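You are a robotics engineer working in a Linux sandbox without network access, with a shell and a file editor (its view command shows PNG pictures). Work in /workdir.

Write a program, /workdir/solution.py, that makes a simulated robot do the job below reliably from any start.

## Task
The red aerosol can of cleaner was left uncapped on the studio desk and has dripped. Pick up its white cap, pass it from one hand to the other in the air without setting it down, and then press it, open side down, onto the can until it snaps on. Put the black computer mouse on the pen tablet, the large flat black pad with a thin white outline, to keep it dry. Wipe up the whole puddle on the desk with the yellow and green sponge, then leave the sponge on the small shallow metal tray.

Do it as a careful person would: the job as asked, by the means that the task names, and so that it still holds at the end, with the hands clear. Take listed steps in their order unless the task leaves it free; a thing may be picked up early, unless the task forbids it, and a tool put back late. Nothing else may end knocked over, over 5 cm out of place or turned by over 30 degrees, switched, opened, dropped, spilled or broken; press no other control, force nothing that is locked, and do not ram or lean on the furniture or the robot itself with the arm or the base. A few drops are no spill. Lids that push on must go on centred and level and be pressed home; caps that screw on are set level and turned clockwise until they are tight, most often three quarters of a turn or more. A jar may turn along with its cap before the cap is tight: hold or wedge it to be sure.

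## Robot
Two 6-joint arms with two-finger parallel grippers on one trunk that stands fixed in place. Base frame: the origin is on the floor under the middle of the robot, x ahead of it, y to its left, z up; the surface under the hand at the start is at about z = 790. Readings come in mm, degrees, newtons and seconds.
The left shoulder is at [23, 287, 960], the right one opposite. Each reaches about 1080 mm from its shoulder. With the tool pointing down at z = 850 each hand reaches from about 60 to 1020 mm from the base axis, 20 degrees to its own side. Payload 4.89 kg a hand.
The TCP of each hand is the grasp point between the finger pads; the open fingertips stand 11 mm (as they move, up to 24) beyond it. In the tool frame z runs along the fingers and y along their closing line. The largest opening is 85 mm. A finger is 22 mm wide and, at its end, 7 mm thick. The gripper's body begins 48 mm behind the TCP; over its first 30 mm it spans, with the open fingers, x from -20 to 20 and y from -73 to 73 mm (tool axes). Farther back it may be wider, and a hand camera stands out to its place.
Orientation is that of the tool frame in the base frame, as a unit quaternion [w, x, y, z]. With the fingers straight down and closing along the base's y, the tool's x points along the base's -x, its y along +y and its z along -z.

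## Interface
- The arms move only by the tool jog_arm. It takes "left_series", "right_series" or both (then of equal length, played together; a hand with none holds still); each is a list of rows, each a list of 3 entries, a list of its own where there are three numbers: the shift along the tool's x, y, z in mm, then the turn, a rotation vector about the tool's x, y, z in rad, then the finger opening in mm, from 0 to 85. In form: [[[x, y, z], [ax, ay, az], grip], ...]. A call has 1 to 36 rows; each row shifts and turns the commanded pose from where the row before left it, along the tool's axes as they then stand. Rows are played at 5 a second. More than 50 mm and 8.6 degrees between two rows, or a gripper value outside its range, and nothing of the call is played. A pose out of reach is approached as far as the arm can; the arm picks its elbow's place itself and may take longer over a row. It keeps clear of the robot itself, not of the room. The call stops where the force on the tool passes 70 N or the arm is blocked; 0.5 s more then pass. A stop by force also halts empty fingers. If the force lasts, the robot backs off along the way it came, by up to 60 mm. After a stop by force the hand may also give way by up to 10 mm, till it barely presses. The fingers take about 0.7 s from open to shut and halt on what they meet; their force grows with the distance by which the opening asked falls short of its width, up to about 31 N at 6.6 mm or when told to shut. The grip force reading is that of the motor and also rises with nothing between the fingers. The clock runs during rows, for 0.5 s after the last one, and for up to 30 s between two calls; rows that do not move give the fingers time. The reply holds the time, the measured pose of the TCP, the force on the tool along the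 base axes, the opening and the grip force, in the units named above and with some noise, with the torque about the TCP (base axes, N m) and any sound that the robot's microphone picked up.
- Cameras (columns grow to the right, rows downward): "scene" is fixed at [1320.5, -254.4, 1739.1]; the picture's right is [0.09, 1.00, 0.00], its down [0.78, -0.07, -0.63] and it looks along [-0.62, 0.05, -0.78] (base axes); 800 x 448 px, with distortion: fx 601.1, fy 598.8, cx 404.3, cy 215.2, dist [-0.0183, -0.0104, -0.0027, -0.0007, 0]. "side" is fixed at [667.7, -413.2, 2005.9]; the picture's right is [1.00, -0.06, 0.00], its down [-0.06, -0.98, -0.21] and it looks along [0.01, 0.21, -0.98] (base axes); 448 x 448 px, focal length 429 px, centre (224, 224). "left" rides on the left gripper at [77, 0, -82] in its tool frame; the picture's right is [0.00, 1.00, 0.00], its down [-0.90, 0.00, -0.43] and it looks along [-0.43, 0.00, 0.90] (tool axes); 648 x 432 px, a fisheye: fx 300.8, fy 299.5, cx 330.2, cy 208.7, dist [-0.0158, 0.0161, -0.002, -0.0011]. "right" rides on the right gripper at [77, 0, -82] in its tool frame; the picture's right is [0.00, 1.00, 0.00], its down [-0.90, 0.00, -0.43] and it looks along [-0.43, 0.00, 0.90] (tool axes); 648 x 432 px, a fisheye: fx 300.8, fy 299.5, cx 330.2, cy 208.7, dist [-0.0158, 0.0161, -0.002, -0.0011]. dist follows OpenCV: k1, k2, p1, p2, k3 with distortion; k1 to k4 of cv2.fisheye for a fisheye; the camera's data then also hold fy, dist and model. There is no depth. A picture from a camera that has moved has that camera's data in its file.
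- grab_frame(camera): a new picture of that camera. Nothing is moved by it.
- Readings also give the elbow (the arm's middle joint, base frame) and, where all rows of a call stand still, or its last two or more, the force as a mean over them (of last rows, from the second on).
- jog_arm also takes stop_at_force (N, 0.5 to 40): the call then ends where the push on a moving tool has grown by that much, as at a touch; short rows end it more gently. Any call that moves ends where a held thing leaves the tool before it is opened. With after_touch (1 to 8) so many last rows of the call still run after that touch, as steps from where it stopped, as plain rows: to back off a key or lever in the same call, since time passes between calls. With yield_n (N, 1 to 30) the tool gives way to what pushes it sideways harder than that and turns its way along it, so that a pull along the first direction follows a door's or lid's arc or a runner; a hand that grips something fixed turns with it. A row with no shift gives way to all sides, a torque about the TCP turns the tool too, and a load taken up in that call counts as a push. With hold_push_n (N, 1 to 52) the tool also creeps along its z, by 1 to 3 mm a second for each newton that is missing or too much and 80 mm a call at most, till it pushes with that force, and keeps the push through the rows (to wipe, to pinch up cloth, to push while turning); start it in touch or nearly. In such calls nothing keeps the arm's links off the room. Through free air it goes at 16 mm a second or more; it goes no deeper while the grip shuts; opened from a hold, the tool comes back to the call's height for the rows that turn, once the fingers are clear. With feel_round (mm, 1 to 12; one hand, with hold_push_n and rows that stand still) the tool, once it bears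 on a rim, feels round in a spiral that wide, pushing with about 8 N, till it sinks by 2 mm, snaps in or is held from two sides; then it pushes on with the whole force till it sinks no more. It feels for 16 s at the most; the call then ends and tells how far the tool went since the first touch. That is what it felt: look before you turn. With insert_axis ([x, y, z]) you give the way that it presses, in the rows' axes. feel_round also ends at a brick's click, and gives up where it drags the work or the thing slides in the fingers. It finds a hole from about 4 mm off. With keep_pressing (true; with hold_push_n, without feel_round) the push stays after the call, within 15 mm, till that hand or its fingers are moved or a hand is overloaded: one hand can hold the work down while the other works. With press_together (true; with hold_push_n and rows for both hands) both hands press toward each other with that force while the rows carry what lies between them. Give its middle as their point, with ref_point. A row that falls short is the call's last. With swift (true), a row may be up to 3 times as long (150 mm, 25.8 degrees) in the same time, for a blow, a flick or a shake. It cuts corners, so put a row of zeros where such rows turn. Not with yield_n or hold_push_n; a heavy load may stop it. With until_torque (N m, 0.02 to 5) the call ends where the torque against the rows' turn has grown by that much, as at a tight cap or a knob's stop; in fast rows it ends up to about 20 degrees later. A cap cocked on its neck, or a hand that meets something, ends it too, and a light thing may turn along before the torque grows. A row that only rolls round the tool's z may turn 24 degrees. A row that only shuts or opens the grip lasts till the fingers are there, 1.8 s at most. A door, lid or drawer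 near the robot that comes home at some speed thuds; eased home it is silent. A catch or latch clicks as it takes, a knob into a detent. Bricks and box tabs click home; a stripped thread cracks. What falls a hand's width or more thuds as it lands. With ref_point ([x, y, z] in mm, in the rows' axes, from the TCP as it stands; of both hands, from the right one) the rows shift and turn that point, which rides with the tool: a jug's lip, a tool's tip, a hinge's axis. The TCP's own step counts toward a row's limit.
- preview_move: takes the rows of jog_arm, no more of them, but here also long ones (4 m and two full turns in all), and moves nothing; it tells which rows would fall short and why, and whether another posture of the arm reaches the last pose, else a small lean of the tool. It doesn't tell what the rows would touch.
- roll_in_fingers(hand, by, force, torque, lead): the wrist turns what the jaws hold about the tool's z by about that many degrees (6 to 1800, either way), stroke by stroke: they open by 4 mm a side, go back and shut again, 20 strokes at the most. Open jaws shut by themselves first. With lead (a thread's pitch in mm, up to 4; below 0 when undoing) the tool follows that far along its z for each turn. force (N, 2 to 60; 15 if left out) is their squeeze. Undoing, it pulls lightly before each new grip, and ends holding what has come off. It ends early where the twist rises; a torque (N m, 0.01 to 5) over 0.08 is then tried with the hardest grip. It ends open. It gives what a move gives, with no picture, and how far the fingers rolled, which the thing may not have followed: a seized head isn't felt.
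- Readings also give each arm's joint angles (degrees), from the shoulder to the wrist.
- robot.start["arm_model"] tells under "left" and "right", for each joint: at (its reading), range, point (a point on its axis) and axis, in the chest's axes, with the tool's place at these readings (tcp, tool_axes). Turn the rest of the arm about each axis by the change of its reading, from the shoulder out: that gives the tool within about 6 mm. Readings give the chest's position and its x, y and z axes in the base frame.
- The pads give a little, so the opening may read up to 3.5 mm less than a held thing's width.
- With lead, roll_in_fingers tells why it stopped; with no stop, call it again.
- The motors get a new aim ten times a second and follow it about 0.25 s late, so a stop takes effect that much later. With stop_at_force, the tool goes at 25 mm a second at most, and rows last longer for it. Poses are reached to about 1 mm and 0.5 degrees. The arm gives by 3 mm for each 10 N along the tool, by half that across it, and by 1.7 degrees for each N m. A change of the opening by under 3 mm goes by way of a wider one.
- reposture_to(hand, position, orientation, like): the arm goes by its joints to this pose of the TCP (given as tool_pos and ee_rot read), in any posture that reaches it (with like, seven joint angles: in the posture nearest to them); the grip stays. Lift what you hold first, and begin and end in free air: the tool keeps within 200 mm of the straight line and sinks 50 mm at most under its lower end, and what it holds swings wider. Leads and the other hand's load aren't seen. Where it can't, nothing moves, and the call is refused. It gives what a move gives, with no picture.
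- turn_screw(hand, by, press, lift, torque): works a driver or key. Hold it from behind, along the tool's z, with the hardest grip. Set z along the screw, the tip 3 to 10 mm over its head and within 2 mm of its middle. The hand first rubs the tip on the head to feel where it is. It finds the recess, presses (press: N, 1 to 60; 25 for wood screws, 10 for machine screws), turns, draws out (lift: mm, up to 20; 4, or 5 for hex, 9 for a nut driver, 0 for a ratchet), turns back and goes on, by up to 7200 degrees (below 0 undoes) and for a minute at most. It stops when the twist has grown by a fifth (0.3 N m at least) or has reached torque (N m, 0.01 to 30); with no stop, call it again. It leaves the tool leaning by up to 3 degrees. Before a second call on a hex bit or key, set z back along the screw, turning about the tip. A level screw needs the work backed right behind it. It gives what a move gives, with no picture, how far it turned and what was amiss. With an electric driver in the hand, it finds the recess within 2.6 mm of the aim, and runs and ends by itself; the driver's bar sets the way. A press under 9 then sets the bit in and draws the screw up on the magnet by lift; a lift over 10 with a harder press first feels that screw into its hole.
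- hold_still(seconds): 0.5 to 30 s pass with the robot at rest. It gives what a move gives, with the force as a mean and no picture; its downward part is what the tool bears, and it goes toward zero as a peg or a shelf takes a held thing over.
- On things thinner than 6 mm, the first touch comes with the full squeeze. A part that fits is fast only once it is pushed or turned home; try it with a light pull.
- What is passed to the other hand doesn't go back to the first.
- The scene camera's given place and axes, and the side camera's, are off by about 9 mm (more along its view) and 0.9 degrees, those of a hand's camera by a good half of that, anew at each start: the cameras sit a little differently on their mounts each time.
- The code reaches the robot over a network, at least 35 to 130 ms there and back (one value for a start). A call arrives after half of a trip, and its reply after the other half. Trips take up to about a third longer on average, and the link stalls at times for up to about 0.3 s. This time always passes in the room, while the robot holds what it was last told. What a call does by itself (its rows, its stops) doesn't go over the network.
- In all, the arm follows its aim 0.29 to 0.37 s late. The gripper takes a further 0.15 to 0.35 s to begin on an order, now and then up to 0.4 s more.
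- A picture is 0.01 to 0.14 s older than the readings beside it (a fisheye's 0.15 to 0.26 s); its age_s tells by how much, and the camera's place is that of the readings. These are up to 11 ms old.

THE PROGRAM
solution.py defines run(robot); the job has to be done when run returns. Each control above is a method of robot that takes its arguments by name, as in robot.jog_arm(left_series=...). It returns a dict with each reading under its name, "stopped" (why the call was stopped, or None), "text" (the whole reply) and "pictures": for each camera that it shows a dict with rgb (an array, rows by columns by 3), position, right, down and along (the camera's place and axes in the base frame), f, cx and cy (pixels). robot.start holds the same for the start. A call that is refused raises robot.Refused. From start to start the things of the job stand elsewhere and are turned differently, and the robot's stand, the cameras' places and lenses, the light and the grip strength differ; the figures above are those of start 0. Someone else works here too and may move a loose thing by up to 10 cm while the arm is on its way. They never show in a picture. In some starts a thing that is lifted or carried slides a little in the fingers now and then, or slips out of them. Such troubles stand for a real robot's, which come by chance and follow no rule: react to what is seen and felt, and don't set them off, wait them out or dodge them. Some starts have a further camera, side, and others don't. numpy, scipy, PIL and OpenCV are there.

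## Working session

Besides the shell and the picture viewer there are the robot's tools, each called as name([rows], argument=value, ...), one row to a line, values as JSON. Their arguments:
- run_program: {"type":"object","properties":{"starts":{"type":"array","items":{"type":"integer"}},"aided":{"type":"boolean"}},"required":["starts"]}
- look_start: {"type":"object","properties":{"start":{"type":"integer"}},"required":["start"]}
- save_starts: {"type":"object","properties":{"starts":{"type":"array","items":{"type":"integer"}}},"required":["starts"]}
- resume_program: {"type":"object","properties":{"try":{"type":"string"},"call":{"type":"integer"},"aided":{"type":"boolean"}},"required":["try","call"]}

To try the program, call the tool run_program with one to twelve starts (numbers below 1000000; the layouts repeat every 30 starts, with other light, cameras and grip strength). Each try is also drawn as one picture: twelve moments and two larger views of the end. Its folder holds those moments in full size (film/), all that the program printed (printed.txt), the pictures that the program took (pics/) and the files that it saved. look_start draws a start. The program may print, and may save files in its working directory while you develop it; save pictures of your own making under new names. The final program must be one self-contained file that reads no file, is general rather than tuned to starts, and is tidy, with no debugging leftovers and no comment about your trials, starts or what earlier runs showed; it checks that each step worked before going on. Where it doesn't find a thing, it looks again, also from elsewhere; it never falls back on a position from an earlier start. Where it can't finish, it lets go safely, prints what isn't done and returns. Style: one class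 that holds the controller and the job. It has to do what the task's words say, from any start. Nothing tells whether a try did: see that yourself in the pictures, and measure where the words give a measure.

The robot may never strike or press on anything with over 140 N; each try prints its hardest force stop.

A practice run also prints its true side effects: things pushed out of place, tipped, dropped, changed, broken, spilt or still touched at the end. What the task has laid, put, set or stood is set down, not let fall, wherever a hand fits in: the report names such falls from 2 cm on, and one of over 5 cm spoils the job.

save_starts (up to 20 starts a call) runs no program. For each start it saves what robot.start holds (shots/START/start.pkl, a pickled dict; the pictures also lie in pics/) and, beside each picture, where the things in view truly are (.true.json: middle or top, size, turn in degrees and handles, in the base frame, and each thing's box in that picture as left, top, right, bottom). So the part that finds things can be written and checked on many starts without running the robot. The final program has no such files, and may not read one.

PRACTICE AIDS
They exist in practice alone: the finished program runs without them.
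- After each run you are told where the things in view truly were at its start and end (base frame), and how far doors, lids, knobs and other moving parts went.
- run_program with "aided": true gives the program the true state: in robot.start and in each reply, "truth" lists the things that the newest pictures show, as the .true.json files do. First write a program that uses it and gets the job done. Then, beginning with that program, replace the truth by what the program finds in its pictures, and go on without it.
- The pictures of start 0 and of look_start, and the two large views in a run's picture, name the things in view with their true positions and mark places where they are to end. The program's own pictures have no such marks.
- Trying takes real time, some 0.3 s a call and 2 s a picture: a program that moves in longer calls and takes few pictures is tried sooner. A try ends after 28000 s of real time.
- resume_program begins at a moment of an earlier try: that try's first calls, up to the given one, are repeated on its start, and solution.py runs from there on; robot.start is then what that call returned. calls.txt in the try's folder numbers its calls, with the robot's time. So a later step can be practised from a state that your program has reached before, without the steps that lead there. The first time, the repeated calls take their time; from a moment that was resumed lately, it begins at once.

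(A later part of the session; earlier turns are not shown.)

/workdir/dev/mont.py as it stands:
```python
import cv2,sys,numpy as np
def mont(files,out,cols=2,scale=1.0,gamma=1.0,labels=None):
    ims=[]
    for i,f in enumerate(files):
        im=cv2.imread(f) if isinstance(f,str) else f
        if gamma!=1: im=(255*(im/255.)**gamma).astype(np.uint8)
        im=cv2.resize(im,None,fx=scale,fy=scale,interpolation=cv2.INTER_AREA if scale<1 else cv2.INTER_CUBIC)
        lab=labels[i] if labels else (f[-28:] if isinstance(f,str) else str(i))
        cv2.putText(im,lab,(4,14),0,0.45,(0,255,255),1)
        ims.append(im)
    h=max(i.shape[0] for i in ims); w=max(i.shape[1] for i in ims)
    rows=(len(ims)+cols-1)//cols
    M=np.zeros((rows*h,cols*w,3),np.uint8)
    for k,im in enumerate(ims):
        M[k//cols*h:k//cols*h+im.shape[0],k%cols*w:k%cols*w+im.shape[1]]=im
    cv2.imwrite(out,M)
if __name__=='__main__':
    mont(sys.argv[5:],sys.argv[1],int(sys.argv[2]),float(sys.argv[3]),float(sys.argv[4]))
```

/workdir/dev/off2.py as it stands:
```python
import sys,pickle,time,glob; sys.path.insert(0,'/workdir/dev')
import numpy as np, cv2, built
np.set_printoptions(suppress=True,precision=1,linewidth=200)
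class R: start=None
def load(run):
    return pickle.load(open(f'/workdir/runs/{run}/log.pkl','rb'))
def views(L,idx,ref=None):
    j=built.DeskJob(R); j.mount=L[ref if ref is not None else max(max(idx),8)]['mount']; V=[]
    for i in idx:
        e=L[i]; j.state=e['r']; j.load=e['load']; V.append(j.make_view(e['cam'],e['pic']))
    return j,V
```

```bash
cd /workdir; cat dev/p_plan.py dev/p_move.py
```

```text
    # Planning

    def arm(self, hand, poses):
        """Balls (x, y, z, radius) that cover the hand's body, wrist and forearm, and how much reach is to spare."""
        side, axes = SIDE[hand], self.axes(poses)
        shoulder, up = np.array([60, 420 * side, 960]), np.array([0, 0, 1])
        wrist = poses[..., :3] - 242 * axes[..., 2]
        radius = np.maximum(np.linalg.norm((wrist - shoulder)[..., :2], axis=-1), 135)
        azimuth = np.radians(self.bearing(hand, wrist)) + side * np.arcsin(134 / radius)
        ahead = np.stack([np.cos(azimuth), np.sin(azimuth), 0 * azimuth], -1)
        across = np.cross(up, ahead)
        link = np.cross(axes[..., 2], across)
        bend = np.linalg.norm(link, axis=-1)
        link /= np.maximum(bend, 1e-6)[..., None]
        joint = wrist - 100 * link
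        end = joint + 127 * side * across
        out, high = np.sum((end - shoulder) * ahead, -1), end[..., 2] - shoulder[2]
        span = np.hypot(out, high)
        rise = np.arctan2(high, out) + np.arccos(np.clip((425 ** 2 + span ** 2 - 392 ** 2) / (850 * span), -1, 1))
        elbow = shoulder + 425 * (np.cos(rise)[..., None] * ahead + np.sin(rise)[..., None] * up)
        forearm = np.degrees(np.arctan2(np.sum((end - elbow) * ahead, -1), (end - elbow)[..., 2])) % 360
        fold = forearm + np.degrees(np.arctan2(link[..., 2], np.sum(link * ahead, -1)))
        spare = np.min([2 * (805 - span), 2 * (out - 200), 5 * (270 - fold), 200 * (bend - 0.55),
                        3 * (155 - abs(poses[..., 3] - np.degrees(azimuth)))], 0)
        body = np.array([(0, 0, -100, 42), (0, 0, -140, 42), (0, 0, -190, 45), (0, 0, -242, 50), (-38, 0, -88, 22),
                         (-38, 0, -105, 22), (48, 0, -102, 24), (77, 0, -97, 22)], float)
        centres = [poses[..., :3] + axes @ ball[:3] for ball in body] + [joint + 50 * link, joint - 15 * link]
        centres += [(joint + end) / 2] + [end + part * (elbow - end) for part in np.linspace(-0.03, 1, 9)]
        radii = np.r_[body[:, 3], np.full(len(centres) - len(body), 52)]
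        centres = np.stack(centres, -2)
        return np.concatenate([centres, np.broadcast_to(radii[:, None], (*centres.shape[:-1], 1))], -1), spare

    def obstacles(self, skip):
        """What stands on the desk, as rounded boxes (x, y, yaw, half length, half width, corner radius, top)."""
        boxes = []
        for name, (x, y, z, yaw, _, _) in self.place.items():
            if name not in skip:
                length, width, height = SIZE[name]
                corner = width / 2 if name in ('cap', 'can', 'mouse') else 0
                boxes.append((x, y, yaw, length / 2, width / 2, corner, z + height + 21 * (name == 'can' and self.capped)))
        if self.keys is not None:
            x, y = self.keys
            boxes += [(x + 298, y + 560, 0, 300, 600, 0, DESK + 68), (x + 335, y, 0, 300, 1500, 0, DESK + 80),
                      (x + 530, y, 0, 300, 1500, 0, DESK + 600)]
        return boxes

    def room(self, hand, poses, opening=None, skip=(), alone=False, lowest=-15):
        """How far the arm, the fingers and what they hold stay from everything else; below 0 out of reach too."""
        poses = np.asarray(poses, float)
        balls, spare = self.arm(hand, poses)
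        points = np.concatenate(self.finger_parts(self.state[hand + '_opening'] if opening is None else opening))
        if self.load[hand]:
            points = np.concatenate([points, self.load[hand]['points'][::3]])
        points = poses[..., None, :3] + points @ np.swapaxes(self.axes(poses), -1, -2)
        cloud = np.concatenate([balls, np.concatenate([points, 0 * points[..., :1]], -1)], -2)
        low = cloud[..., 2] - cloud[..., 3]
        gaps = np.full(low.shape, 2 * COMFORT)
        for x, y, yaw, length, width, corner, top in self.obstacles(skip):
            near = low < top + 2 * COMFORT
            p = cloud[near]
            local = (p[:, 0] - x + 1j * (p[:, 1] - y)) * np.exp(-1j * np.radians(yaw))
            u, v = abs(local.real) - length + corner, abs(local.imag) - width + corner
            aside = np.hypot(np.maximum(u, 0), np.maximum(v, 0)) + np.minimum(np.maximum(u, v), 0) - corner
            above = p[:, 2] - top
            gap = np.hypot(np.maximum(aside, 0), np.maximum(above, 0)) + np.minimum(np.maximum(aside, above), 0)
            gaps[near] = np.minimum(gaps[near], gap - p[:, 3])
        limits = [gaps.min(-1), spare, low[..., :balls.shape[-2]].min(-1) - DESK, 10 * (low.min(-1) - DESK - lowest)]
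        if not alone:
            other = self.pose(self.other(hand))
            theirs = np.r_[self.arm(self.other(hand), other)[0], [(*self.backed(other, 40)[:3], 65)]]
            mine = cloud[..., np.r_[:balls.shape[-2], balls.shape[-2]:cloud.shape[-2]:9], None, :]
            apart = np.linalg.norm(mine[..., :3] - theirs[:, :3], axis=-1) - mine[..., 3] - theirs[:, 3]
            limits.append(apart.min((-1, -2)))
        return np.min(limits, 0)

    @staticmethod
    def other(hand):
        return 'left' if hand == 'right' else 'right'

    def route(self, hand, goal):
        """A smooth path to a pose that keeps its distance, and keeps a load low and over the desk."""
        start = self.pose(hand)
        line = np.linspace(start, goal, 33)
        room = self.room(hand, line, lowest=15)
        if room.min() >= min(COMFORT, room[0], room[-1]) - 1:
            return line

        def price(paths):
            extra = 0
            if self.holder('sponge') == hand:
                extra = np.maximum(paths[..., 2] - self.load[hand]['height'] - DESK - 30, 0) / 30
                extra += np.maximum(self.front - paths[..., 0], 0) / 10
            return self.room(hand, paths, lowest=15), extra

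        path = self.bend(line, price)
        if self.room(hand, path, lowest=10).min() < min(0, room[0], room[-1]) - 2:
            raise RuntimeError(f'the {hand} hand has no clear way')
        return path

    def bend(self, line, price):
        """Bends a line of poses so that it gets cheap; price gives each pose's room and its extra cost."""
        u = np.linspace(0, 1, len(line))[:, None]
        bends = np.hstack([4 * u * (1 - u) ** 3, 6 * u ** 2 * (1 - u) ** 2, 4 * u ** 3 * (1 - u)])
        best = np.zeros((1, 3, 6))
        for spread in (170, 120, 80, 50, 30, 15):
            noise = self.random.normal(size=(90, 3, 6)) + self.random.normal(size=(90, 1, 6))
            trials = np.concatenate([best, best[self.random.integers(len(best), size=90)]
                                     + spread * noise * (0.7, 0.7, 0.7, 0.2, 0, 0)])
            paths = line + bends @ trials
            gaps, extra = price(paths)
            rates = 1 + 12 * np.clip(1 - gaps / COMFORT, 0, 3) ** 2 + 100 * (gaps < LEAST_ROOM) + extra
            steps = np.linalg.norm(np.diff(paths[..., :4], axis=-2), axis=-1)
            best = trials[np.argsort(np.sum((rates[:, 1:] + rates[:, :-1]) * (steps + 5) + steps ** 2 / 10, 1))[:5]]
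        return line + bends @ best[0]

    def hover(self, hand, poses):
        """The poses at the height where the load just clears the desk, the puddle and the low things."""
        poses, load = np.array(poses, float), self.load[hand]
        points = np.concatenate([load['points'][36:72:2], *self.finger_parts(self.state[hand + '_opening'])[:2]])
        points = poses[..., None, :3] + points @ np.swapaxes(self.axes(poses), -1, -2)
        rise = np.zeros(poses.shape[:-1])
        for name in set(LOW) & set(self.place):
            near = np.clip((32 - self.outside(name, points).min(-1)) / 20, 0, 1)
            rise = np.maximum(rise, near * (self.place[name][2] - DESK + SIZE[name][2] + 3))
        if len(self.wet):
            rise = np.maximum(rise, 6 * np.clip((90 - spatial.cKDTree(self.wet).query(poses[..., :2])[0]) / 25, 0, 1))
        poses[..., 2] = DESK + load['height'] + HOVER + rise
        return poses

    def low_route(self, hand, goal):
        """A path on which a load that slips has a short way down, to the dry desk as far as can be."""
        wet = spatial.cKDTree(self.wet if len(self.wet) else np.zeros((1, 2)))

        def price(paths):
            paths[:] = self.hover(hand, paths)
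            extra = (paths[..., 2] - self.load[hand]['height'] - DESK - HOVER) / 5
            extra += np.maximum(self.front - paths[..., 0], 0) / 4 + np.clip(50 - wet.query(paths[..., :2])[0], 0, 50) / 20
            return self.room(hand, paths, skip=LOW), extra

        path = self.bend(np.linspace(self.pose(hand), goal, 33), price)
        path = self.hover(hand, np.linspace(path[:-1], path[1:], 4)[1:].swapaxes(0, 1).reshape(-1, 6))
        room = self.room(hand, path, skip=LOW)
        if room.min() < min(0, room[0], room[-1]) - 2:
            raise RuntimeError(f'the {hand} hand has no clear way')
        return path

    def pick_best(self, poses, rooms, faults, what):
        """Of poses with enough room, the one with the greatest merit."""
        merit = self.merit(rooms, faults)
        if not np.isfinite(merit.max()):
            raise RuntimeError(f'there is no room {what}')
        return poses.reshape(-1, 6)[merit.argmax()]

    def view_pose(self, hand, point, distance, aside=0):
        """A pose from which the hand's camera looks down on a point, past what the hand holds."""
        now = self.pose(hand)
        aim = np.array([-0.02, 0, 1] if self.load[hand] else [-0.3, 0, 0.95])
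        turns = self.bearing(hand, np.asarray(point)) + np.arange(-90, 91, 15)
        yaw, pitch, more = np.array(list(itertools.product(turns, (-20, -10, 0, 15, 30), (0, 50, 100)))).T
        poses = np.stack([0 * yaw, 0 * yaw, 0 * yaw, yaw, pitch, 0 * yaw], -1)
        sight = self.axes(poses) @ aim
        poses[:, :3] = np.r_[point[:2], DESK] - sight * (distance + more[:, None]) - self.axes(poses) @ CAMERA
        faults = 0.4 * np.degrees(np.arccos(np.clip(-sight[:, 2], -1, 1))) + more / 10
        faults += abs(self.wrap(yaw - now[3] - aside)) / 20
        if 'can' in self.place:
            rays = np.r_[point[:2], DESK] - sight[:, None] * np.arange(20, 240, 20)[:, None]
            faults += np.maximum(90 - np.linalg.norm(rays[..., :2] - self.place['can'][:2], axis=-1).min(1), 0) / 4
        return self.pick_best(poses, self.room(hand, poses), faults, 'to look from')

    def grasps(self, name, place, styles):
        """The poses that grip a thing at a place in these styles (turn from the thing's yaw, pitch)."""
        turn, pitch = np.moveaxis(np.asarray(styles, float), -1, 0)
        poses = np.stack(np.broadcast_arrays(*place[:3], place[3] + turn, pitch, 0), -1)
        if name == 'cap':
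            return self.raised(poses, 47)
        turned = np.swapaxes(self.axes(poses), -1, -2)
        shut, wide = (np.concatenate(self.finger_parts(opening)[:2]) @ turned for opening in (SIZE[name][1], 85))
        tips = np.full(turn.shape, place[2] + (0.5 if name == 'mouse' else 15))
        for other in {'tablet', 'tray'} & set(self.place):
            over = self.outside(other, place[:3] + wide).min(-1) < 4
            tips = np.maximum(tips, over * (DESK + SIZE[other][2] + 0.5))
        poses[..., 2] = tips - shut[..., 2].min(-1)
        return poses

    def grasp_room(self, hand, name, poses, skip=()):
        """The least room at grasps, on the way down to them and above them."""
        stages = np.stack([poses, self.backed(poses, 45), self.backed(poses, 100)])
        return self.room(hand, stages, OPEN[name], (name, *skip), alone=True).min(0)

    def goals(self, target):
        """Places for a thing on the tablet, on the tray or at the puddle, each with a fault."""
        if target == 'puddle':
            return [(np.r_[self.puddle.mean(0), DESK, yaw], abs(yaw) / 15) for yaw in range(-90, 91, 30)]
        x, y, _, yaw = self.place[target][:4]
        top = DESK + SIZE[target][2]
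        if target == 'tray':
            return [(np.array([x, y, top, yaw + turn]), 0) for turn in (-180, 0, 180)]
        goals = []
        for along, across, turn in itertools.product(range(-120, 121, 60), range(-44, 45, 22), range(-150, 151, 30)):
            if abs(across) + np.hypot(59 * np.sin(np.radians(turn - yaw)), 37 * np.cos(np.radians(turn - yaw))) < 85:
                place = np.r_[self.placed([along, across, 0], self.place[target])[:2], top, turn]
                goals.append((place, abs(along) / 10 + abs(across) / 4))
        return goals

    def relays(self, hand, name):
        """Dry free places on the desk where the other hand can take a thing over, each with a fault."""
        places = [np.array([x + dx, y + dy, DESK, yaw]) for x, y in self.spare for dx in (-20, 10, 40)
                  for dy in (-30, 0, 30) for yaw in range(-150, 151, 30)]
        places = [p for p in places if self.clearance(name, p) > 20]
        if not places:
            return []
        poses = np.array([self.grasps(name, p, [(turn, 0) for turn in (-180, 0, 180)]) for p in places])
        rooms = self.grasp_room(self.other(hand), name, poses).max(1)
        return [(p, 20 + COMFORT - min(room, COMFORT)) for p, room in zip(places, rooms) if room > 10]

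    def clearance(self, name, place):
        """How far a thing put at a place stays from the puddle and from all other things."""
        points = self.placed(self.solid(name)[:36] * (1, 1, 0), np.r_[place[:4], 0, 0])[:, :2]
        gaps = [self.outside(other, points).min() for other in self.place if other != name]
        return min(gaps + [spatial.distance.cdist(points, self.wet).min(initial=100) - 5])

    def put_options(self, hand, name, target, pitches):
        """For each goal and each pitch of the hand, the pose that sets a thing down, its room and its fault."""
        goals = self.goals(target)
        count = len(goals)
        goals += self.relays(hand, name) if target != 'puddle' else []
        poses = np.array([self.grasps(name, place, [(0, pitch) for pitch in pitches]) for place, _ in goals])
        rooms = np.concatenate([self.grasp_room(hand, name, part, skip)
                                for part, skip in ((poses[:count], (target,)), (poses[count:], ())) if len(part)])
        return poses, rooms, np.array([fault for _, fault in goals])[:, None]

    @staticmethod
    def merit(rooms, faults=0):
        """How good poses are, from their room and their faults; minus infinity without enough room."""
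        return np.where(rooms >= LEAST_ROOM, COMFORT * np.sqrt(np.clip(rooms / COMFORT, 0, 1)) - faults, -np.inf)

    def choose_grasp(self, name, targets, margin):
        """The hand and the style of grasp with which a thing is best picked up and brought to its targets."""
        pitches = np.array([0, -10, 10, -20, 20])
        styles = np.array([[(turn, pitch) for pitch in pitches] for turn in (-360, -180, 0, 180, 360)])
        poses = self.grasps(name, self.place[name], styles)
        options = []
        for hand in SIDE:
            merit = self.merit(self.grasp_room(hand, name, poses) - margin,
                               abs(pitches) / 2.5 + abs(poses[..., 3] - self.bearing(hand, poses)) / 40)
            for target in targets:
                merit += self.merit(*self.put_options(hand, name, target, pitches)[1:]).max(0)
            options.append((merit.max(), hand, styles.reshape(-1, 2)[merit.argmax()]))
        merit, hand, style = max(options, key=lambda option: option[0])
        return (hand, style) if np.isfinite(merit) else (None, None)

    def choose_drag(self, name):
        """The hand and the two poses between which fingertips on its top draw a thing into the open."""
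        place, options = self.place[name], []
        turns = range(-180, 181, 30) if name == 'cap' else (-360, -180, 0, 180, 360)
        for direction, distance in itertools.product(np.exp(1j * np.radians(range(0, 360, 30))), (25, 45, 70)):
            shift = distance * np.array([direction.real, direction.imag, 0, 0, 0, 0])
            gap = min(self.clearance(name, place + part * shift) for part in (0.5, 1))
            if gap < min(self.clearance(name, place), 12) or place[0] + shift[0] < min(self.front + 20, place[0]):
                continue
            grasps = self.grasps(name, place + shift, [(turn, 0) for turn in turns])
            after = max(self.grasp_room(hand, name, grasps).max() for hand in SIDE)
            options.append((self.merit(after - 10, distance / 10), shift))
        merit, shift = max(options, key=lambda option: option[0], default=(-np.inf, np.zeros(6)))
        starts = np.array([(*place[:2], place[2] + SIZE[name][2] + 23, yaw, 0, 0) for yaw in range(-150, 151, 15)])
        stages = [self.raised(starts + part * shift, height) for part in (0, 1) for height in (-5, 60)]
        for hand in sorted(SIDE, key=lambda hand: -SIDE[hand] * place[1]):
            rooms = self.room(hand, stages, 20, (name,), alone=True).min(0)
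            if np.isfinite(merit) and rooms.max() > LEAST_ROOM:
                start = self.pick_best(starts, rooms, abs(starts[:, 3]) / 30, f'to draw the {name} out')
                return hand, start, start + shift
        return None, None, None

    def strokes(self, hand, last_yaw):
        """Overlapping lanes over the wet points, the outer ones first, that bend round what stands near."""
        pose, load, step = self.pose(hand), self.load[hand], 6.0
        best, chosen = -np.inf, None
        for yaw, lean in itertools.product(np.arange(-150, 151, 15), (0, -12, 12)):
            turn = np.exp(1j * np.radians(yaw))
            wet = (self.wet @ (1, 1j)) / turn
            across = np.arange(wet.real.min() - 42, wet.real.max() + 42, step)
            along = np.arange(wet.imag.min() - 46, wet.imag.max() + 58, 2 * step)
            cells = (across + 1j * along[:, None]) * turn
            poses = np.stack(np.broadcast_arrays(cells.real, cells.imag, DESK + load['height'] - 4, yaw,
                                                 load['pitch'] + lean, 0), -1)
            rooms = self.room(hand, poses, alone=True, lowest=-30)
            labels, count = ndimage.label((rooms > 8) & (cells.real > self.front - 12))
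            free = labels == 1 + np.argmax(np.bincount(labels.ravel(), minlength=2)[1:])
            rows = np.flatnonzero(free.any(1))
            if len(rows) < 3:
                continue
            half = max(np.ptp(wet.real) / 2 - 18, 0)
            lanes, passes = [], 0
            for lane in (wet.real.min() + wet.real.max()) / 2 + np.linspace(-half, half, int(half / 14) + 2):
                columns = np.argmin(abs(across - lane) + 1e3 * ~free[rows], 1)
                offset = abs(wet.real - np.interp(wet.imag, along[rows], across[columns]))
                passes += np.clip((46 - offset) / 16, 0, 1) * (wet.imag > along[rows[0]]) * (wet.imag < along[rows[-1]])
                lanes.append((poses[rows, columns], np.minimum(rooms[rows, columns], COMFORT).mean()))
            lanes = sorted([lanes[0], lanes[-1]], key=lambda lane: lane[1]) + lanes[1:-1]
            merit = 300 * np.mean(np.minimum(passes, 1)) + 10 * np.mean(np.minimum(passes, 2))
            merit += np.mean([room for _, room in lanes]) / 4
            merit -= abs(yaw - pose[3]) / 60 + abs(self.wrap(yaw, 180)) / 30 + abs(lean) / 8
            if last_yaw is not None:
                merit += min(abs(self.wrap(yaw - last_yaw, 180)), 45) / 8
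            lanes = [lane[::1 - 2 * (number % 2)] for number, (lane, _) in enumerate(lanes)]
            path = np.concatenate(lanes)
            if merit > best and self.room(hand, np.linspace(path[:-1], path[1:], 6), alone=True, lowest=-30).min() > 4:
                best, chosen = merit, lanes
        if chosen is None:
            raise RuntimeError('there is no room to wipe')
        return chosen

    # Moving

    def jog(self, hand, rows, **options):
        """Plays rows; gives why they were stopped, or None. Raises if the hand has lost its load."""
        for first in range(0, len(rows), 36):
            self.state = self.robot.jog_arm(**{hand + '_series': rows[first:first + 36]}, **options)
            self.heard += str(self.state.get('heard') or '')
            stopped = self.state['stopped']
            if self.load[hand] and (self.is_empty(hand) or 'left the tool' in (stopped or '')):
                name, pose = self.load[hand]['name'], self.pose(hand)
                self.release(hand)
                self.place[name] = np.r_[pose[:2], self.support(pose[:2]), pose[3], 0, 0]
                raise RuntimeError(f'the {name} slipped out of the {hand} hand')
            if stopped:
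                return stopped
        return None

    def is_empty(self, hand):
        opening, force = self.state[hand + '_opening'], self.state[hand + '_gripper_force']
        return opening < 10 or (opening < self.grip[hand] + 1 and force < 2)

    def follow(self, hand, path, speed=None, **options):
        """Moves along a path of poses with a soft start and end, at most at speed mm a row."""
        speed = speed or (28 if self.load[hand] else 45)
        path = np.vstack([self.pose(hand), path])
        steps = np.diff(path, axis=0)
        effort = np.maximum(np.linalg.norm(steps[:, :3], axis=1) / speed, abs(steps[:, 3:]).sum(1) / 8)
        total = np.r_[0, np.cumsum(effort + 1e-6)]
        u = np.linspace(0, 1, int(1.5 * total[-1]) + 2)
        u = u if options else u * u * (3 - 2 * u)
        poses = np.stack([np.interp(u * total[-1], total, column) for column in path.T], 1)
        axes = self.axes(poses)
        rows = [[(a.T @ shift).tolist(), Rotation.from_matrix(a.T @ b).as_rotvec().tolist(), self.grip[hand]]
                for a, b, shift in zip(axes, axes[1:], np.diff(poses[:, :3], axis=0))]
        return self.jog(hand, rows + [[[0, 0, 0], [0, 0, 0], self.grip[hand]]], **options)

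    def move(self, hand, path, speed=None):
        """Moves through free air and checks that the hand got there."""
        goal = np.reshape(path, (-1, 6))[-1]
        stopped = self.follow(hand, path, speed)
        miss = self.pose(hand) - goal
        if not stopped and (np.linalg.norm(miss[:3]) > 2.5 or abs(miss[3:]).max() > 1.5):
            stopped = self.follow(hand, goal, speed) if np.linalg.norm(miss[:3]) < 30 else None
            miss = self.pose(hand) - goal
        if stopped or np.linalg.norm(miss[:3]) > 8 or abs(miss[3:]).max() > 5:
            raise RuntimeError(f'the {hand} hand did not get to {np.round(goal)}: {stopped or "it fell short"}')

    def travel(self, hand, goal):
        self.move(hand, self.route(hand, np.asarray(goal, float))[1:])

    def carry(self, hand, goal):
        """Carries a load low, and by touch near other things; gives whether it got there as it was gripped."""
        opening, low = self.state[hand + '_opening'], DESK + self.load[hand]['height'] + HOVER + 7
        for near, stretch in itertools.groupby(self.low_route(hand, goal), lambda pose: pose[2] > low):
            if not near:
                self.move(hand, list(stretch))
            elif self.feel(hand, list(stretch), 2, 10):
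                return False
            if abs(self.state[hand + '_opening'] - opening) > 2.5 or self.state[hand + '_force'][2] > 2:
                return False
        return True

    def feel(self, hand, goal, force, speed=6):
        """Moves gently toward a pose; gives whether the hand met something on the way."""
        return self.follow(hand, goal, speed, stop_at_force=force) is not None

    def fingers(self, hand, opening):
        self.grip[hand] = float(opening)
        self.jog(hand, [[[0, 0, 0], [0, 0, 0], self.grip[hand]]] * 3)

    def close_on(self, hand, name, place):
        """Shuts the fingers on a thing at a place and checks that they hold it."""
        self.fingers(hand, SHUT[name])
        opening = self.state[hand + '_opening']
        if not HELD[name][0] < opening < HELD[name][1] or self.state[hand + '_gripper_force'] < 3:
            self.fingers(hand, OPEN[name])
            raise RuntimeError(f'the {hand} hand missed the {name}: it closed to {opening} mm')
        pose = self.pose(hand)
        self.load[hand] = dict(name=name, height=pose[2] - place[2])
        self.remember_load(hand, place)
        self.place.pop(name, None)
        self.laid.discard(name)

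    def remember_load(self, hand, place):
        """Notes how the thing at this place sits in the hand: its surface, foot and upward axis in the tool frame."""
        pose, load = self.pose(hand), self.load[hand]
        points, (foot, top) = ((self.placed(p, place) - pose[:3]) @ self.axes(pose)
                               for p in (self.solid(load['name']), [(0, 0, 0), (0, 0, 1)]))
        load.update(points=points, foot=foot, axis=top - foot)

    def release(self, hand):
        name = self.load[hand]['name']
        self.load[hand] = None
        for opening in (46, 56, 66, 80) if name == 'sponge' else (85,):
            self.fingers(hand, opening)

    def park(self, hand):
        if np.linalg.norm(self.pose(hand)[:3] - PARK[hand][:3]) > 20:
            self.travel(hand, PARK[hand])

    def holder(self, name):
        return next((hand for hand in SIDE if self.load[hand] and self.load[hand]['name'] == name), None)
```

```bash
cd /workdir; sed -n 1,260p dev/p_job.py
```

```text
    # Looking for things

    def survey(self):
        """Looks over the desk with both hands, calibrates their cameras and finds everything."""
        views = [self.make_view(hand, self.state['pictures'][hand]) for hand in SIDE]
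        for hand in SURVEY:
            for pose in SURVEY[hand]:
                self.move(hand, pose)
                views.append(self.look(hand))
        self.calibrate(views)
        self.note(views)
        if len(self.place) < len(SIZE) or self.puddle is None or self.keys is None:
            self.note(views + [view for hand in SIDE for view in self.sweep(hand, 1)])

    def note(self, views):
        """Finds in the views whatever is not known yet."""
        for name in ('can', 'tablet', 'tray', 'cap', 'mouse', 'sponge'):
            place = None if name in self.place else self.find(name, views)
            if place is not None:
                self.place[name] = place
                self.say(f'the {name} is at {place[:2].round()}')
        if self.keys is None and 'can' in self.place:
            self.keys = self.find_keys(views)
        if self.puddle is None:
            self.wet = self.find_puddle(views)
            if len(self.wet):
                self.puddle, self.front = self.wet, self.wet[:, 0].min()

    def sweep(self, hand, variant):
        """Pictures of a hand's half of the desk; each variant takes them from elsewhere."""
        self.park(self.other(hand))
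        views = []
        for pose in SURVEY[hand]:
            pose = np.add(pose, ((0, 0, 0, 0, 0, 0), (40, -70 * SIDE[hand], 0, -0.5 * pose[3], 15, 0))[variant])
            if self.room(hand, pose) > 10:
                self.travel(hand, pose)
                views.append(self.look(hand))
        return views

    def review(self):
        """Looks whether someone has moved any of the things."""
        views = []
        for hand in SIDE:
            self.park(self.other(hand))
            self.travel(hand, SURVEY[hand][1])
            views.append(self.look(hand))
        for name in list(self.place):
            self.has_moved(name, views)

    def view_of(self, hand, point, distance=280, aside=0):
        self.travel(hand, self.view_pose(hand, point, distance, aside))
        return self.look(hand)

    def update(self, name, views):
        """Looks for a thing round its last place; gives whether the views show it."""
        x, y = self.place[name][:2]
        place = self.find(name, views, (x - 135, x + 135, y - 135, y + 135))
        if place is None:
            return False
        if name in ('mouse', 'sponge', 'tray', 'tablet'):
            place[3] = self.place[name][3] + self.wrap(place[3] - self.place[name][3], 180)
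        if np.linalg.norm(place[:2] - (x, y)) > 15:
            self.say(f'the {name} is now at {place[:2].round()}')
        self.place[name] = place
        return True

    def has_moved(self, name, views):
        """Whether the views show a thing well away from its last place, which is kept otherwise."""
        before = self.place[name]
        self.update(name, views)
        if np.linalg.norm(self.place[name][:2] - before[:2]) < 20:
            self.place[name] = before
        return self.place[name] is not before

    def locate(self, name, hand=None):
        """Finds a thing anew: from above its last place, from the side, then all over the desk."""
        if name in self.place:
            hand = hand or ('left' if self.place[name][1] > 0 else 'right')
            self.park(self.other(hand))
            views = []
            for distance, aside in ((330 if name in ('can', 'tablet') else 260, 0), (340, 70)):
                views.append(self.view_of(hand, self.place[name], distance, aside))
                if self.update(name, views):
                    return
        for variant in (0, 1):
            views = [view for hand in SIDE if not self.load[hand] for view in self.sweep(hand, variant)]
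            place = self.find(name, views) if views else None
            if place is not None:
                self.place[name] = place
                return
        raise RuntimeError(f'the {name} is nowhere to be seen')

    # Picking up and setting down

    def drag(self, name):
        """Draws a thing that cannot be gripped where it lies into the open."""
        self.locate(name)
        hand, start, end = self.choose_drag(name)
        if not hand:
            return
        self.park(self.other(hand))
        self.grip[hand] = 20.0 if name == 'sponge' else 8.0
        self.travel(hand, self.raised(start, 50))
        if not self.feel(hand, self.raised(start, -9), 2, 3):
            raise RuntimeError(f'the fingertips did not meet the {name}')
        end[2] = self.pose(hand)[2]
        self.say(f'  drag {self.pose(hand)} {end} {self.state[hand + "_force"]}')
        self.follow(hand, end, 5)
        self.place[name][:2] = self.pose(hand)[:2]
        self.move(hand, self.raised(end, 50), 15)
        self.say(f'the {name} is drawn into the open')

    def approach(self, hand, name, style):
        """Brings the open fingers down round a thing, looking on the way; gives whether it stayed in place."""
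        self.park(self.other(hand))
        self.grip[hand] = 85.0
        expected = self.place[name].copy()
        self.travel(hand, self.backed(self.grasps(name, expected, style), 100))
        for stage, tolerance in ((45, 12), (0, 6)):
            if not self.update(name, [self.look(hand)]):
                self.move(hand, self.backed(self.grasps(name, expected, style), 100))
                self.locate(name, hand)
                return False
            grasp = self.grasps(name, self.place[name], style)
            if np.linalg.norm(self.place[name][:2] - expected[:2]) > tolerance or self.grasp_room(hand, name, grasp) < 1:
                self.move(hand, self.backed(self.grasps(name, expected, style), 100))
                return False
            expected = self.place[name].copy()
            self.grip[hand] = float(OPEN[name])
            if stage:
                self.move(hand, self.backed(grasp, stage), 20)
            elif self.feel(hand, grasp, 4):
                if self.pose(hand)[2] > grasp[2] + 8:
                    raise RuntimeError(f'the {hand} hand met something on its way down to the {name}')
                self.move(hand, self.raised(self.pose(hand), 5), 5)
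        return True

    def pick(self, name, targets=()):
        """Picks a thing up with the hand that suits its targets; gives that hand."""
        if name not in self.place:
            self.locate(name)
        for margin in (9 if name == 'sponge' else 1, 1, 1, 0, 0):
            hand, style = self.choose_cap_grasp() if name == 'cap' else self.choose_grasp(name, targets, margin)
            if not hand:
                self.drag(name)
            elif self.approach(hand, name, style):
                grasp = self.pose(hand)
                self.close_on(hand, name, self.place[name])
                self.load[hand]['pitch'] = style[1]
                self.move(hand, self.raised(grasp, HOVER if name == 'mouse' else 45), 12)
                return hand
        raise RuntimeError(f'the {name} is not where it can be gripped')

    def put(self, hand, target):
        """Sets a hand's load down on a target, or else on a free place for the other hand."""
        name = self.load[hand]['name']
        poses, rooms, faults = self.put_options(hand, name, target, [self.load[hand]['pitch']])
        faults = faults + abs(poses[..., 3] - self.pose(hand)[3]) / 30
        pose = self.pick_best(poses, rooms, faults, f'to set the {name} down')
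        pose[2] = self.support(pose[:2]) + self.load[hand]['height']
        if name == 'sponge':
            self.travel(hand, self.raised(pose, 40))
        elif not self.carry(hand, pose):
            self.say(f'the {name} has shifted in the fingers or touched something')
        elif self.has_moved(target, [self.look(hand)]):
            return
        self.set_down(hand)

    def set_down(self, hand):
        """Lowers a hand's load until it touches, and lets go."""
        name, pose = self.load[hand]['name'], self.pose(hand)
        level = self.support(pose[:2])
        pose[2] = DESK + self.load[hand]['height'] - (6 if name == 'mouse' else 14)
        if self.state[hand + '_force'][2] < 2 and not self.feel(hand, pose, 2, 3):
            self.say(f'the {name} was not felt to touch down')
        pose = self.pose(hand)
        self.release(hand)
        self.place[name] = np.r_[pose[:2], level, pose[3], 0, 0]
        self.laid.add(name)
        self.say(f'the {name} is set down at {pose[:2].round()}')
        self.withdraw(hand, name, pose)

    def withdraw(self, hand, name, pose):
        """Lifts the open hand off a thing and looks where that lies."""
        for _ in range(4):
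            self.move(hand, [self.backed(pose, 40), self.backed(pose, 100)], 15)
            view = self.look(hand)
            if name != 'sponge' or not self.sponge_in_hand(hand, view):
                break
            self.say('the sponge clings to a finger')
            self.laid.discard(name)
            self.move(hand, self.raised(pose, 8), 15)
            self.jog(hand, [[[0, shift, 0], [0, 0, 0], 85] for shift in (8, -16, 16, -16, 8)])
        if not self.update(name, [view]):
            self.locate(name, hand)

    def sponge_in_hand(self, hand, view):
        """Whether a view shows the sponge between the fingers."""
        pose = self.pose(hand)
        points = self.grid((-20, 0, -12, 13), 8, 2).reshape(-1, 3) @ self.axes(pose).T + pose[:3]
        column, row = self.project(view, points).astype(int).T
        tint = view['tint'][row, column]
        self.say(f"  in hand {np.mean(self.colour('green', tint) | self.colour('yellow', tint)):.2f}")
        return np.mean(self.colour('green', tint) | self.colour('yellow', tint)) > 0.3

    def rests_on(self, name, target):
        """Whether a thing lies well within the tablet or squarely on the tray."""
        if name not in self.place or target not in self.place:
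            return False
        place = self.place[name]
        if target == 'tray':
            return (np.all(abs(self.within(target, place)) < (14, 11))
                    and abs(self.wrap(place[3] - self.place[target][3], 180)) < 20)
        return np.all(abs(self.within(target, self.placed(self.solid(name), place))) < (205, 92))

    def check_on(self, name, target):
        """Looks from two sides whether a thing lies on its target, which it may hide."""
        hand = 'left' if self.place[name][1] > -100 else 'right'
        self.park(self.other(hand))
        views = [self.view_of(hand, self.place[name], 300, aside) for aside in (0, 80)]
        if not self.update(name, views):
            self.locate(name)
            return False
        if target == 'tablet':
            if not self.update(target, views):
                self.locate(target)
            return self.rests_on(name, target)
        _, place, _ = self.fit_solid(name, views, self.place[name], [0, 1, 2, 3])
        self.say(f'  check {place}')
        if place[2] > DESK + 7 and self.rests_on(name, target):
            return True
        self.update(target, views)
        return False

    def bring(self, name, target):
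        """Brings a thing onto a target, by way of the desk and the other hand if one cannot reach both."""
        for _ in range(5):
            hand = self.holder(name)
            if name in self.laid and self.rests_on(name, target) and self.check_on(name, target):
                return
            if target not in self.place:
                self.locate(target)
            hand = hand or self.pick(name, [target])
            rooms = self.put_options(hand, name, target, [self.load[hand]['pitch']])[1]
            if target == 'tray' and rooms[:len(self.goals(target))].max() > 10:
                if not self.update(target, [self.view_of(hand, self.place[target], 245)]):
                    self.locate(target, hand)
            self.put(hand, target)
        raise RuntimeError(f'the {name} does not lie on the {target}')

    # The cap

    def cap_pose(self, hand, foot, turn=0):
        """The level hand that holds the upright cap from the side with the cap's foot at this point."""
        yaw = self.bearing(hand, np.asarray(foot)) + turn
        return self.backed(np.r_[foot[:2], foot[2] + 21, yaw, 83, 0], 6)

    def choose_cap_grasp(self):
        """The hand and the style of grasp for the cap; the other hand has to reach the can."""
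```

```bash
cd /workdir; sed -n 260,520p dev/p_job.py; cat dev/wrap.py; cat dev/t_drop.py; cat dev/ed.py
```

```text
        """The hand and the style of grasp for the cap; the other hand has to reach the can."""
        styles = np.array(list(itertools.product(range(-180, 181, 10), (0, 10, 20))), float)
        options = []
        for hand in [self.other(self.giver)] if self.passed else [self.giver] if self.giver else SIDE:
            poses = self.grasps('cap', self.place['cap'], styles)
            rooms = self.grasp_room(hand, 'cap', poses)
            rooms = rooms if self.passed else np.minimum(rooms, self.press_turn(self.other(hand))[1])
            merit = np.where(rooms >= LEAST_ROOM, np.minimum(rooms, COMFORT), -np.inf) + 10 * (hand == 'left')
            merit -= 0.5 * styles[:, 1] + abs(poses[:, 3] + 65 * SIDE[hand]) / 15
            options.append((merit.max(), hand, styles[merit.argmax()]))
        merit, hand, style = max(options, key=lambda option: option[0])
        return (hand, style) if np.isfinite(merit) else (None, None)

    def press_turn(self, hand):
        """The best direction from which a hand presses the cap on, and the room that it has there."""
        foot = self.place['can'][:3] + (0, 0, CAP_SEAT)
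        turns = np.arange(-40, 41, 10)
        rooms = self.room(hand, [self.cap_pose(hand, foot, turn) for turn in turns], 57, ('can', 'cap'), alone=True)
        best = np.argmax(np.minimum(rooms, COMFORT) - abs(turns) / 5)
        return turns[best], rooms[best]

    def pass_cap(self, giver):
        """Passes the cap in the air: the giver holds it from above, the other hand takes it from the side."""
        taker, now = self.other(giver), self.pose(giver)
        feet = np.array([(now[0] + dx, now[1] + dy, DESK + dz) for dx in range(-30, 121, 30)
                         for dy in range(-90, 91, 30) for dz in (215, 235, 255)])
        taking = np.array([self.cap_pose(taker, foot) for foot in feet])
        giving = np.c_[feet + (0, 0, 47), taking[:, 3] - 90 * SIDE[giver], np.tile(now[4:], (len(feet), 1))]
        rooms = np.minimum(self.room(giver, [giving, self.backed(giving, 70)], 75, alone=True),
                           self.room(taker, [taking, self.backed(taking, 100)], 85, alone=True)).min(0)
        faults = np.linalg.norm(feet[:, :2] - now[:2] - (20, 0), axis=1) / 10 + (feet[:, 2] - DESK - 215) / 8
        give = self.pick_best(giving, rooms, faults, 'to pass the cap')
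        take = self.cap_pose(taker, give[:3] - (0, 0, 47))
        self.grip[taker] = 85.0
        self.travel(taker, self.backed(take, 130))
        self.travel(giver, give)
        place = np.r_[give[:3] - (0, 0, 47), 0, 0, 0]
        seen = self.cap_in_hand(giver, [self.look(hand) for hand in SIDE])
        if np.linalg.norm(seen[:3] - place[:3]) > 7:
            place, take = seen, self.cap_pose(taker, seen)
        self.move(taker, self.backed(take, 60))
        if self.feel(taker, take, 6):
            self.move(taker, self.backed(take, 100))
            raise RuntimeError('the second hand met something before the cap')
        self.close_on(taker, 'cap', place)
        self.load[giver], self.passed = None, True
        self.fingers(giver, 72)
        self.move(giver, self.backed(give, 75), 25)
        self.fingers(taker, 0)
        self.say(f'the cap is passed from the {giver} hand to the {taker}')

    def watch_can(self, hand, yaw):
        """Brings a hand to where it sees the can's top across the direction of the other hand."""
        top = self.place['can'][:3] + (0, 0, 190)
        turn, pitch, distance = np.array(list(itertools.product(range(-30, 31, 10), (10, 20, 30), (240, 280)))).T
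        poses = np.stack([0 * turn, 0 * turn, 0 * turn, yaw - 90 * SIDE[hand] + turn, pitch, 0 * turn], -1).astype(float)
        poses[:, :3] = top - (self.axes(poses) @ (-0.36, 0, 0.93)) * distance[:, None] - self.axes(poses) @ CAMERA
        faults = abs(turn) / 5 + abs(pitch - 30) / 3 + distance / 20
        self.grip[hand] = 85.0
        self.travel(hand, self.pick_best(poses, self.room(hand, poses), faults, 'to watch the can from'))

    def cap_in_hand(self, hand, views):
        """Where the cap that a hand holds really is; it may have slid down in the fingers."""
        pose = self.pose(hand)
        foot, axis = (self.axes(pose) @ self.load[hand][key] for key in ('foot', 'axis'))
        place = np.r_[pose[:3] + foot, 0, np.degrees(np.arcsin(-axis[1])), np.degrees(np.arctan2(axis[0], axis[2]))]
        fits = [self.fit_solid('cap', views, self.raised(place, -slide), [0, 1, 2, 4, 5]) for slide in (0, 10)]
        quality, seen, _ = max(fits, key=lambda fit: fit[0])
        self.say(f'  cap in hand {quality:.2f} {(seen - place).round(1)}')
        return seen if quality > 0.3 else place

    def held_over(self, hand, foot, yaw):
        """The pose that holds the cap upright with its foot at a point."""
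        axis = self.load[hand]['axis']
        pose = np.array([0, 0, 0, yaw, np.clip(np.degrees(np.arctan2(-axis[0], -axis[2])), -30, 89), 0])
        pose[:3] = foot - self.axes(pose) @ self.load[hand]['foot']
        return pose

    def press_cap(self, hand):
        """Centres the cap over the can by sight and presses it down; gives whether it holds there."""
        watcher = self.other(hand)
        for _ in range(6):
            can = self.place['can']
            yaw = self.bearing(hand, can) + self.press_turn(hand)[0]
            above = self.held_over(hand, can[:3] + (0, 0, 212), yaw)
            if np.linalg.norm(self.pose(hand)[:2] - above[:2]) > 25:
                self.watch_can(watcher, yaw)
                if not self.update('can', [self.look(watcher)]):
                    self.locate('can', watcher)
                if np.linalg.norm(self.place['can'][:2] - can[:2]) > 25:
                    continue
                self.travel(hand, self.raised(above, 15))
            self.move(hand, above, 12)
            views = [self.look(watcher), self.look(hand)]
            cap = self.cap_in_hand(hand, views)
            self.remember_load(hand, cap)
            if not self.update('can', views[:1]):
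                self.locate('can', watcher)
                self.watch_can(watcher, yaw)
            elif np.linalg.norm(cap[:2] - self.place['can'][:2]) < 5 and abs(cap[4:]).max() < 6:
                break
        else:
            raise RuntimeError('the cap is not centred and level over the can')
        seat = self.held_over(hand, self.place['can'][:3] + (0, 0, CAP_SEAT), yaw)
        self.move(hand, self.raised(seat, 42), 10)
        self.heard = ''
        self.feel(hand, self.raised(seat, 5), 12, 4)
        for force in (20, 8):
            if force < 10 or 'snap' not in self.heard:
                self.feel(hand, np.r_[self.pose(hand)[:2], seat[2] - 14, seat[3:]], force, 1.5)
        self.say(f'  press {self.heard} {self.pose(hand) - seat} {self.state[hand + "_force"]}')
        if 'snap' in self.heard:
            return True
        self.follow(hand, self.raised(seat, 4), 1.5)
        if self.feel(hand, self.raised(seat, 15), 1.5, 1):
            self.feel(hand, self.raised(seat, -5), 6, 1)
            return True
        self.move(hand, above, 12)
        return False

    def cap_sits(self, views):
        """Whether the views show the cap seated on the can."""
        place = self.raised(self.place['can'], CAP_SEAT)
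        quality, seen, colours = self.fit_solid('cap', views, place, [2, 4, 5])
        self.say(f'  cap on can {quality:.2f} {(seen - place).round(1)}')
        return quality > 0.3 and self.looks_like('cap', colours) and abs(seen[2] - place[2]) < 6

    def cap_can(self):
        """Picks the cap up, passes it to the other hand and presses it onto the can."""
        if self.capped and not self.holder('cap'):
            self.locate('can', self.giver)
            views = []
            for turn in (-40, 20):
                self.watch_can(self.giver, self.bearing(self.other(self.giver), self.place['can']) + turn)
                views.append(self.look(self.giver))
            if self.cap_sits(views):
                return
        if 'can' not in self.place:
            self.locate('can')
        if not self.holder('cap'):
            hand = self.pick('cap')
            self.spare.append(self.pose(hand)[:2])
            self.giver = self.giver or hand
        taker = self.other(self.giver)
        if self.load[self.giver]:
            self.pass_cap(self.giver)
        if not self.press_cap(taker):
            raise RuntimeError('the cap did not snap on')
        self.release(taker)
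        self.capped = True
        self.move(taker, self.backed(self.pose(taker), 90), 20)
        if not self.cap_sits([self.look(self.giver)]):
            raise RuntimeError('the cap is not seen on the can')

    # The puddle

    def wipe(self):
        """Wipes over the puddle with the sponge until the camera shows no wet spot."""
        if self.puddle is None:
            self.note([view for hand in SIDE for variant in (0, 1) for view in self.sweep(hand, variant)])
        if self.puddle is None:
            raise RuntimeError('the puddle is nowhere to be seen')
        targets = ['puddle'] + ['tray'] * ('tray' in self.place)
        hand = self.holder('sponge') or self.pick('sponge', targets)
        yaw = None
        for _ in range(5):
            lanes = self.strokes(hand, yaw)
            start, yaw = lanes[0][0], lanes[0][0][3]
            self.travel(hand, self.raised(start, 50))
            if not self.feel(hand, self.raised(start, -15), 2.5, 4):
                raise RuntimeError('the sponge did not touch the desk')
            self.say(f'wiping {len(lanes)} lanes at {self.pose(hand).round()}')
            for lane in lanes:
                lane[:, 2] = self.pose(hand)[2]
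                if self.follow(hand, lane, 7, hold_push_n=6):
                    raise RuntimeError('the sponge met something')
            self.move(hand, self.raised(self.pose(hand), 50), 15)
            views = []
            for aside in (0, 60):
                views.append(self.view_of(hand, self.puddle.mean(0), 300, aside))
                wet, seen = self.find_residue(views)
                if seen:
                    break
            self.say(f'{4 * len(wet)} mm2 still wet, {seen}')
            self.wet = wet if seen or len(wet) else self.puddle
            if not len(self.wet):
                self.spare.append(self.puddle.mean(0))
                return
        raise RuntimeError('some of the puddle is left')

    # The job

    def say(self, text):
        print(f'{self.state["time"]:6.1f} s: {text}')

    def back_off(self):
        """Lifts both hands clear after a step went wrong."""
        for hand in SIDE:
            pose = self.pose(hand)
            if pose[2] < DESK + 100:
                self.follow(hand, self.backed(pose, 70), 15)

    def attempt(self, step, tries=1):
        """Tries a step until it works; gives whether it did. No trouble may end the job with a thing in the hand."""
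        for _ in range(tries):
            try:
                self.back_off()
                step()
                return True
            except Exception as trouble:
                self.say(str(trouble))
        return False

    def let_go(self, hand):
        """Sets what a hand still holds down on the freest place."""
        name, pose = self.load[hand]['name'], self.pose(hand)
        places = [np.r_[spot, DESK, self.bearing(hand, spot)] for spot in self.spare + [pose[:2]]]
        place = max(places, key=lambda place: self.clearance(name, place))
        self.attempt(lambda: self.travel(hand, self.raised(np.r_[place, 0, 0], self.load[hand]['height'] + 50)))
        if self.load[hand]:
            self.set_down(hand)

    def run(self):
        self.attempt(self.survey, 2)
        steps = (('press the cap onto the can', self.cap_can),
                 ('put the mouse on the tablet', lambda: self.bring('mouse', 'tablet')),
                 ('wipe up the puddle', self.wipe),
                 ('put the sponge on the tray', lambda: self.bring('sponge', 'tray')))
        undone = []
        for label, step in steps:
            if self.attempt(step, 8):
                self.say(f'done: {label}')
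            else:
                undone.append(label)
            for hand in SIDE:
                if self.load[hand] and step != self.wipe:
                    self.attempt(lambda: self.let_go(hand), 2)
            if step not in (self.wipe, steps[-1][1]):
                self.attempt(self.review)
        for hand in SIDE:
            self.attempt(lambda: self.park(hand), 2)
        print('Not done: ' + ', '.join(undone) if undone else 'The job is done.')


def run(robot):
    DeskJob(robot).run()
import sys,pickle,traceback,copy,time; sys.path.insert(0,'/workdir/dev')
import numpy as np
np.set_printoptions(suppress=True,precision=1,linewidth=200)
import built
class Count:
    def __init__(s,robot,dev): s.r=robot; s.dev=dev; s.start=robot.start; s.Refused=robot.Refused; s.n=0
    def __getattr__(s,k):
        f=getattr(s.r,k)
        def g(**a):
            s.dev.snap(s.n); r=f(**a); s.n+=1
            for t in r.get('truth') or []:
                if 'key' not in t['name'] and 'clip' not in t['name']: s.dev.truth[t['name']]=t
            return r
        return g
OWN=('robot','state','log','out','truth','t0','snaps','fits','excess')
class Dev(built.DeskJob):
    def __init__(s,robot):
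        super().__init__(Count(robot,s)); s.log=[]; s.out=open('out.txt','w',buffering=1); s.truth={}; s.t0=time.time(); s.snaps={}; s.fits=[]
    def snap(s,n): s.snaps[n]=copy.deepcopy({k:v for k,v in s.__dict__.items() if k not in OWN})
    def restore(s,run,n):
        s.__dict__.update(pickle.load(open(f'/workdir/runs/{run}/snaps.pkl','rb'))[n]); s.robot.n=n; return s
    def say(s,t): print(f'{s.state["time"]:6.1f} c{s.robot.n} [{len(s.log)}] {t}',file=s.out)
    def shot(s,cam,tag=''):
        r=s.robot.grab_frame(camera=cam); s.keep(cam,r['pictures'][cam],tag)
    def keep(s,cam,pic,tag=''):
        s.log.append(dict(cam=cam,tag=tag,pic=pic,r={k:v for k,v in s.state.items() if k not in('pictures','truth','text')},truth=dict(s.truth),load=copy.deepcopy(s.load),place=copy.deepcopy(s.place),mount=dict(s.mount)))
    def make_view(s,hand,pic):
        s.keep(hand,pic); return super().make_view(hand,pic)
    def find(s,name,views,*a,**k):
        p=super().find(name,views,*a,**k)
        s.say(f'  find {name} {None if p is None else p} '+' '.join(f'{f[0]:.2f}@{int(f[1][0])},{int(f[1][1])}' for f in sorted(s.fits,key=lambda f:-f[0])[:3])); return p
    def jog(s,hand,rows,**o):
        try: return super().jog(hand,rows,**o)
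        finally:
            if s.state['stopped'] or s.state.get('heard'): s.say(f"  {hand} {s.pose(hand)} F{s.state[hand+'_force']} {(s.state['stopped'] or '')[:60]} {s.state.get('heard') or ''}")
    def close_on(s,hand,*a,**k):
        super().close_on(hand,*a,**k); s.say(f"  grip {hand} {s.pose(hand)} {s.state[hand+'_opening']} {s.state[hand+'_gripper_force']}")
    def go(s,f=None):
        try: (f or s.run)()
        except Exception: traceback.print_exc(file=s.out); print('CRASH')
        s.say(f'real {time.time()-s.t0:.0f} {s.mount}'); pickle.dump(s.log,open('log.pkl','wb')); pickle.dump(s.snaps,open('snaps.pkl','wb'))
from off2 import *
import re
for run in sys.argv[1:]:
    L=load(run); S=pickle.load(open(f'/workdir/runs/{run}/snaps.pkl','rb')); pud=S[max(S)]['puddle']; c=pud.mean(0)
    k=[int(re.search(r'\[(\d+)\]',l).group(1)) for l in open(f'/workdir/runs/{run}/out.txt') if 'still wet' in l][-1]-1
    j,V=views(L,[k],k); j.place=L[k]['place']; j.capped=True; j.puddle=pud; j.front=pud[:,0].min()
    j.place['can'][:2]=L[k]['truth']['oven cleaner can']['centre'][:2]
    wet,seen=j.find_residue(V); print(run,seen,4*len(wet),np.unique(((wet-c)/20).round()*20,axis=0).tolist())
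H,C,M,J,P,F=['/workdir/dev/p_%s.py'%n for n in('head','cam','move','job','plan','find')]
def sub(f,a,b):
    s=open(f).read(); assert s.count(a)==1,(f,s.count(a),a); open(f,'w').write(s.replace(a,b))
def func(f,name,new):
    """replace a method (with its decorator, if the new text has one) by new text"""
    import re
    s=open(f).read(); m=re.search(r'(    @staticmethod\n)?    def %s\(.*?(?=\n    def |\n    @|\n    # |\n\ndef |\Z)'%name,s,re.S); assert m,name
    open(f,'w').write(s[:m.start()]+new.strip('\n')+'\n'+s[m.end():] if new.strip() else s[:m.start()]+s[m.end()+1:])
```

```bash
cd /workdir; cat dev/t_res.py dev/off2.py; ls runs | tail -30
```

```text
from off2 import *
from mont import mont
import re
ims=[];tags=[]
for run in sys.argv[1:]:
    L=load(run); S=pickle.load(open(f'/workdir/runs/{run}/snaps.pkl','rb')); pud=S[max(S)]['puddle']; c=pud.mean(0)
    k=[int(re.search(r'\[(\d+)\]',l).group(1)) for l in open(f'/workdir/runs/{run}/out.txt') if 'still wet' in l][-1]-1
    j,V=views(L,[k],k); g=j.grid((c[0]-100,c[0]+120,c[1]-220,c[1]+220),790,1.0)
    top,w=j.top_view(V[0],'tint',g,80); im=np.clip(120+150*top,0,255).astype(np.uint8)[...,::-1].copy()
    m=np.zeros(g.shape[:2],np.uint8); q=np.int32(pud-g[0,0,:2]); m[q[:,0],q[:,1]]=1; m=cv2.dilate(m,np.ones((9,9),np.uint8))
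    cv2.drawContours(im,cv2.findContours(m,cv2.RETR_EXTERNAL,cv2.CHAIN_APPROX_NONE)[0],-1,(0,255,0),1)
    ims.append(im); tags.append(run)
mont(ims,'/workdir/dev/m1.png',min(3,len(ims)),1.0,0.5,tags)
import sys,pickle,time,glob; sys.path.insert(0,'/workdir/dev')
import numpy as np, cv2, built
np.set_printoptions(suppress=True,precision=1,linewidth=200)
class R: start=None
def load(run):
    return pickle.load(open(f'/workdir/runs/{run}/log.pkl','rb'))
def views(L,idx,ref=None):
    j=built.DeskJob(R); j.mount=L[ref if ref is not None else max(max(idx),8)]['mount']; V=[]
    for i in idx:
        e=L[i]; j.state=e['r']; j.load=e['load']; V.append(j.make_view(e['cam'],e['pic']))
    return j,V
012_start24
012_start26
012_start5
012_start7
013_start26
014_start1
015_start30
015_start31
015_start32
015_start33
015_start35
015_start36
015_start46
015_start50
015_start55
015_start59
016_start46
017_start46
018_start35
019_start63
019_start64
019_start66
019_start68
019_start70
019_start71
019_start72
019_start73
019_start75
019_start78
020_start71
```

```bash
cd /workdir/dev; python3 t_res.py 019_start63 019_start64 019_start66 019_start68 019_start70 019_start71 019_start72 019_start73 019_start75
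```

```text
(no output)
```

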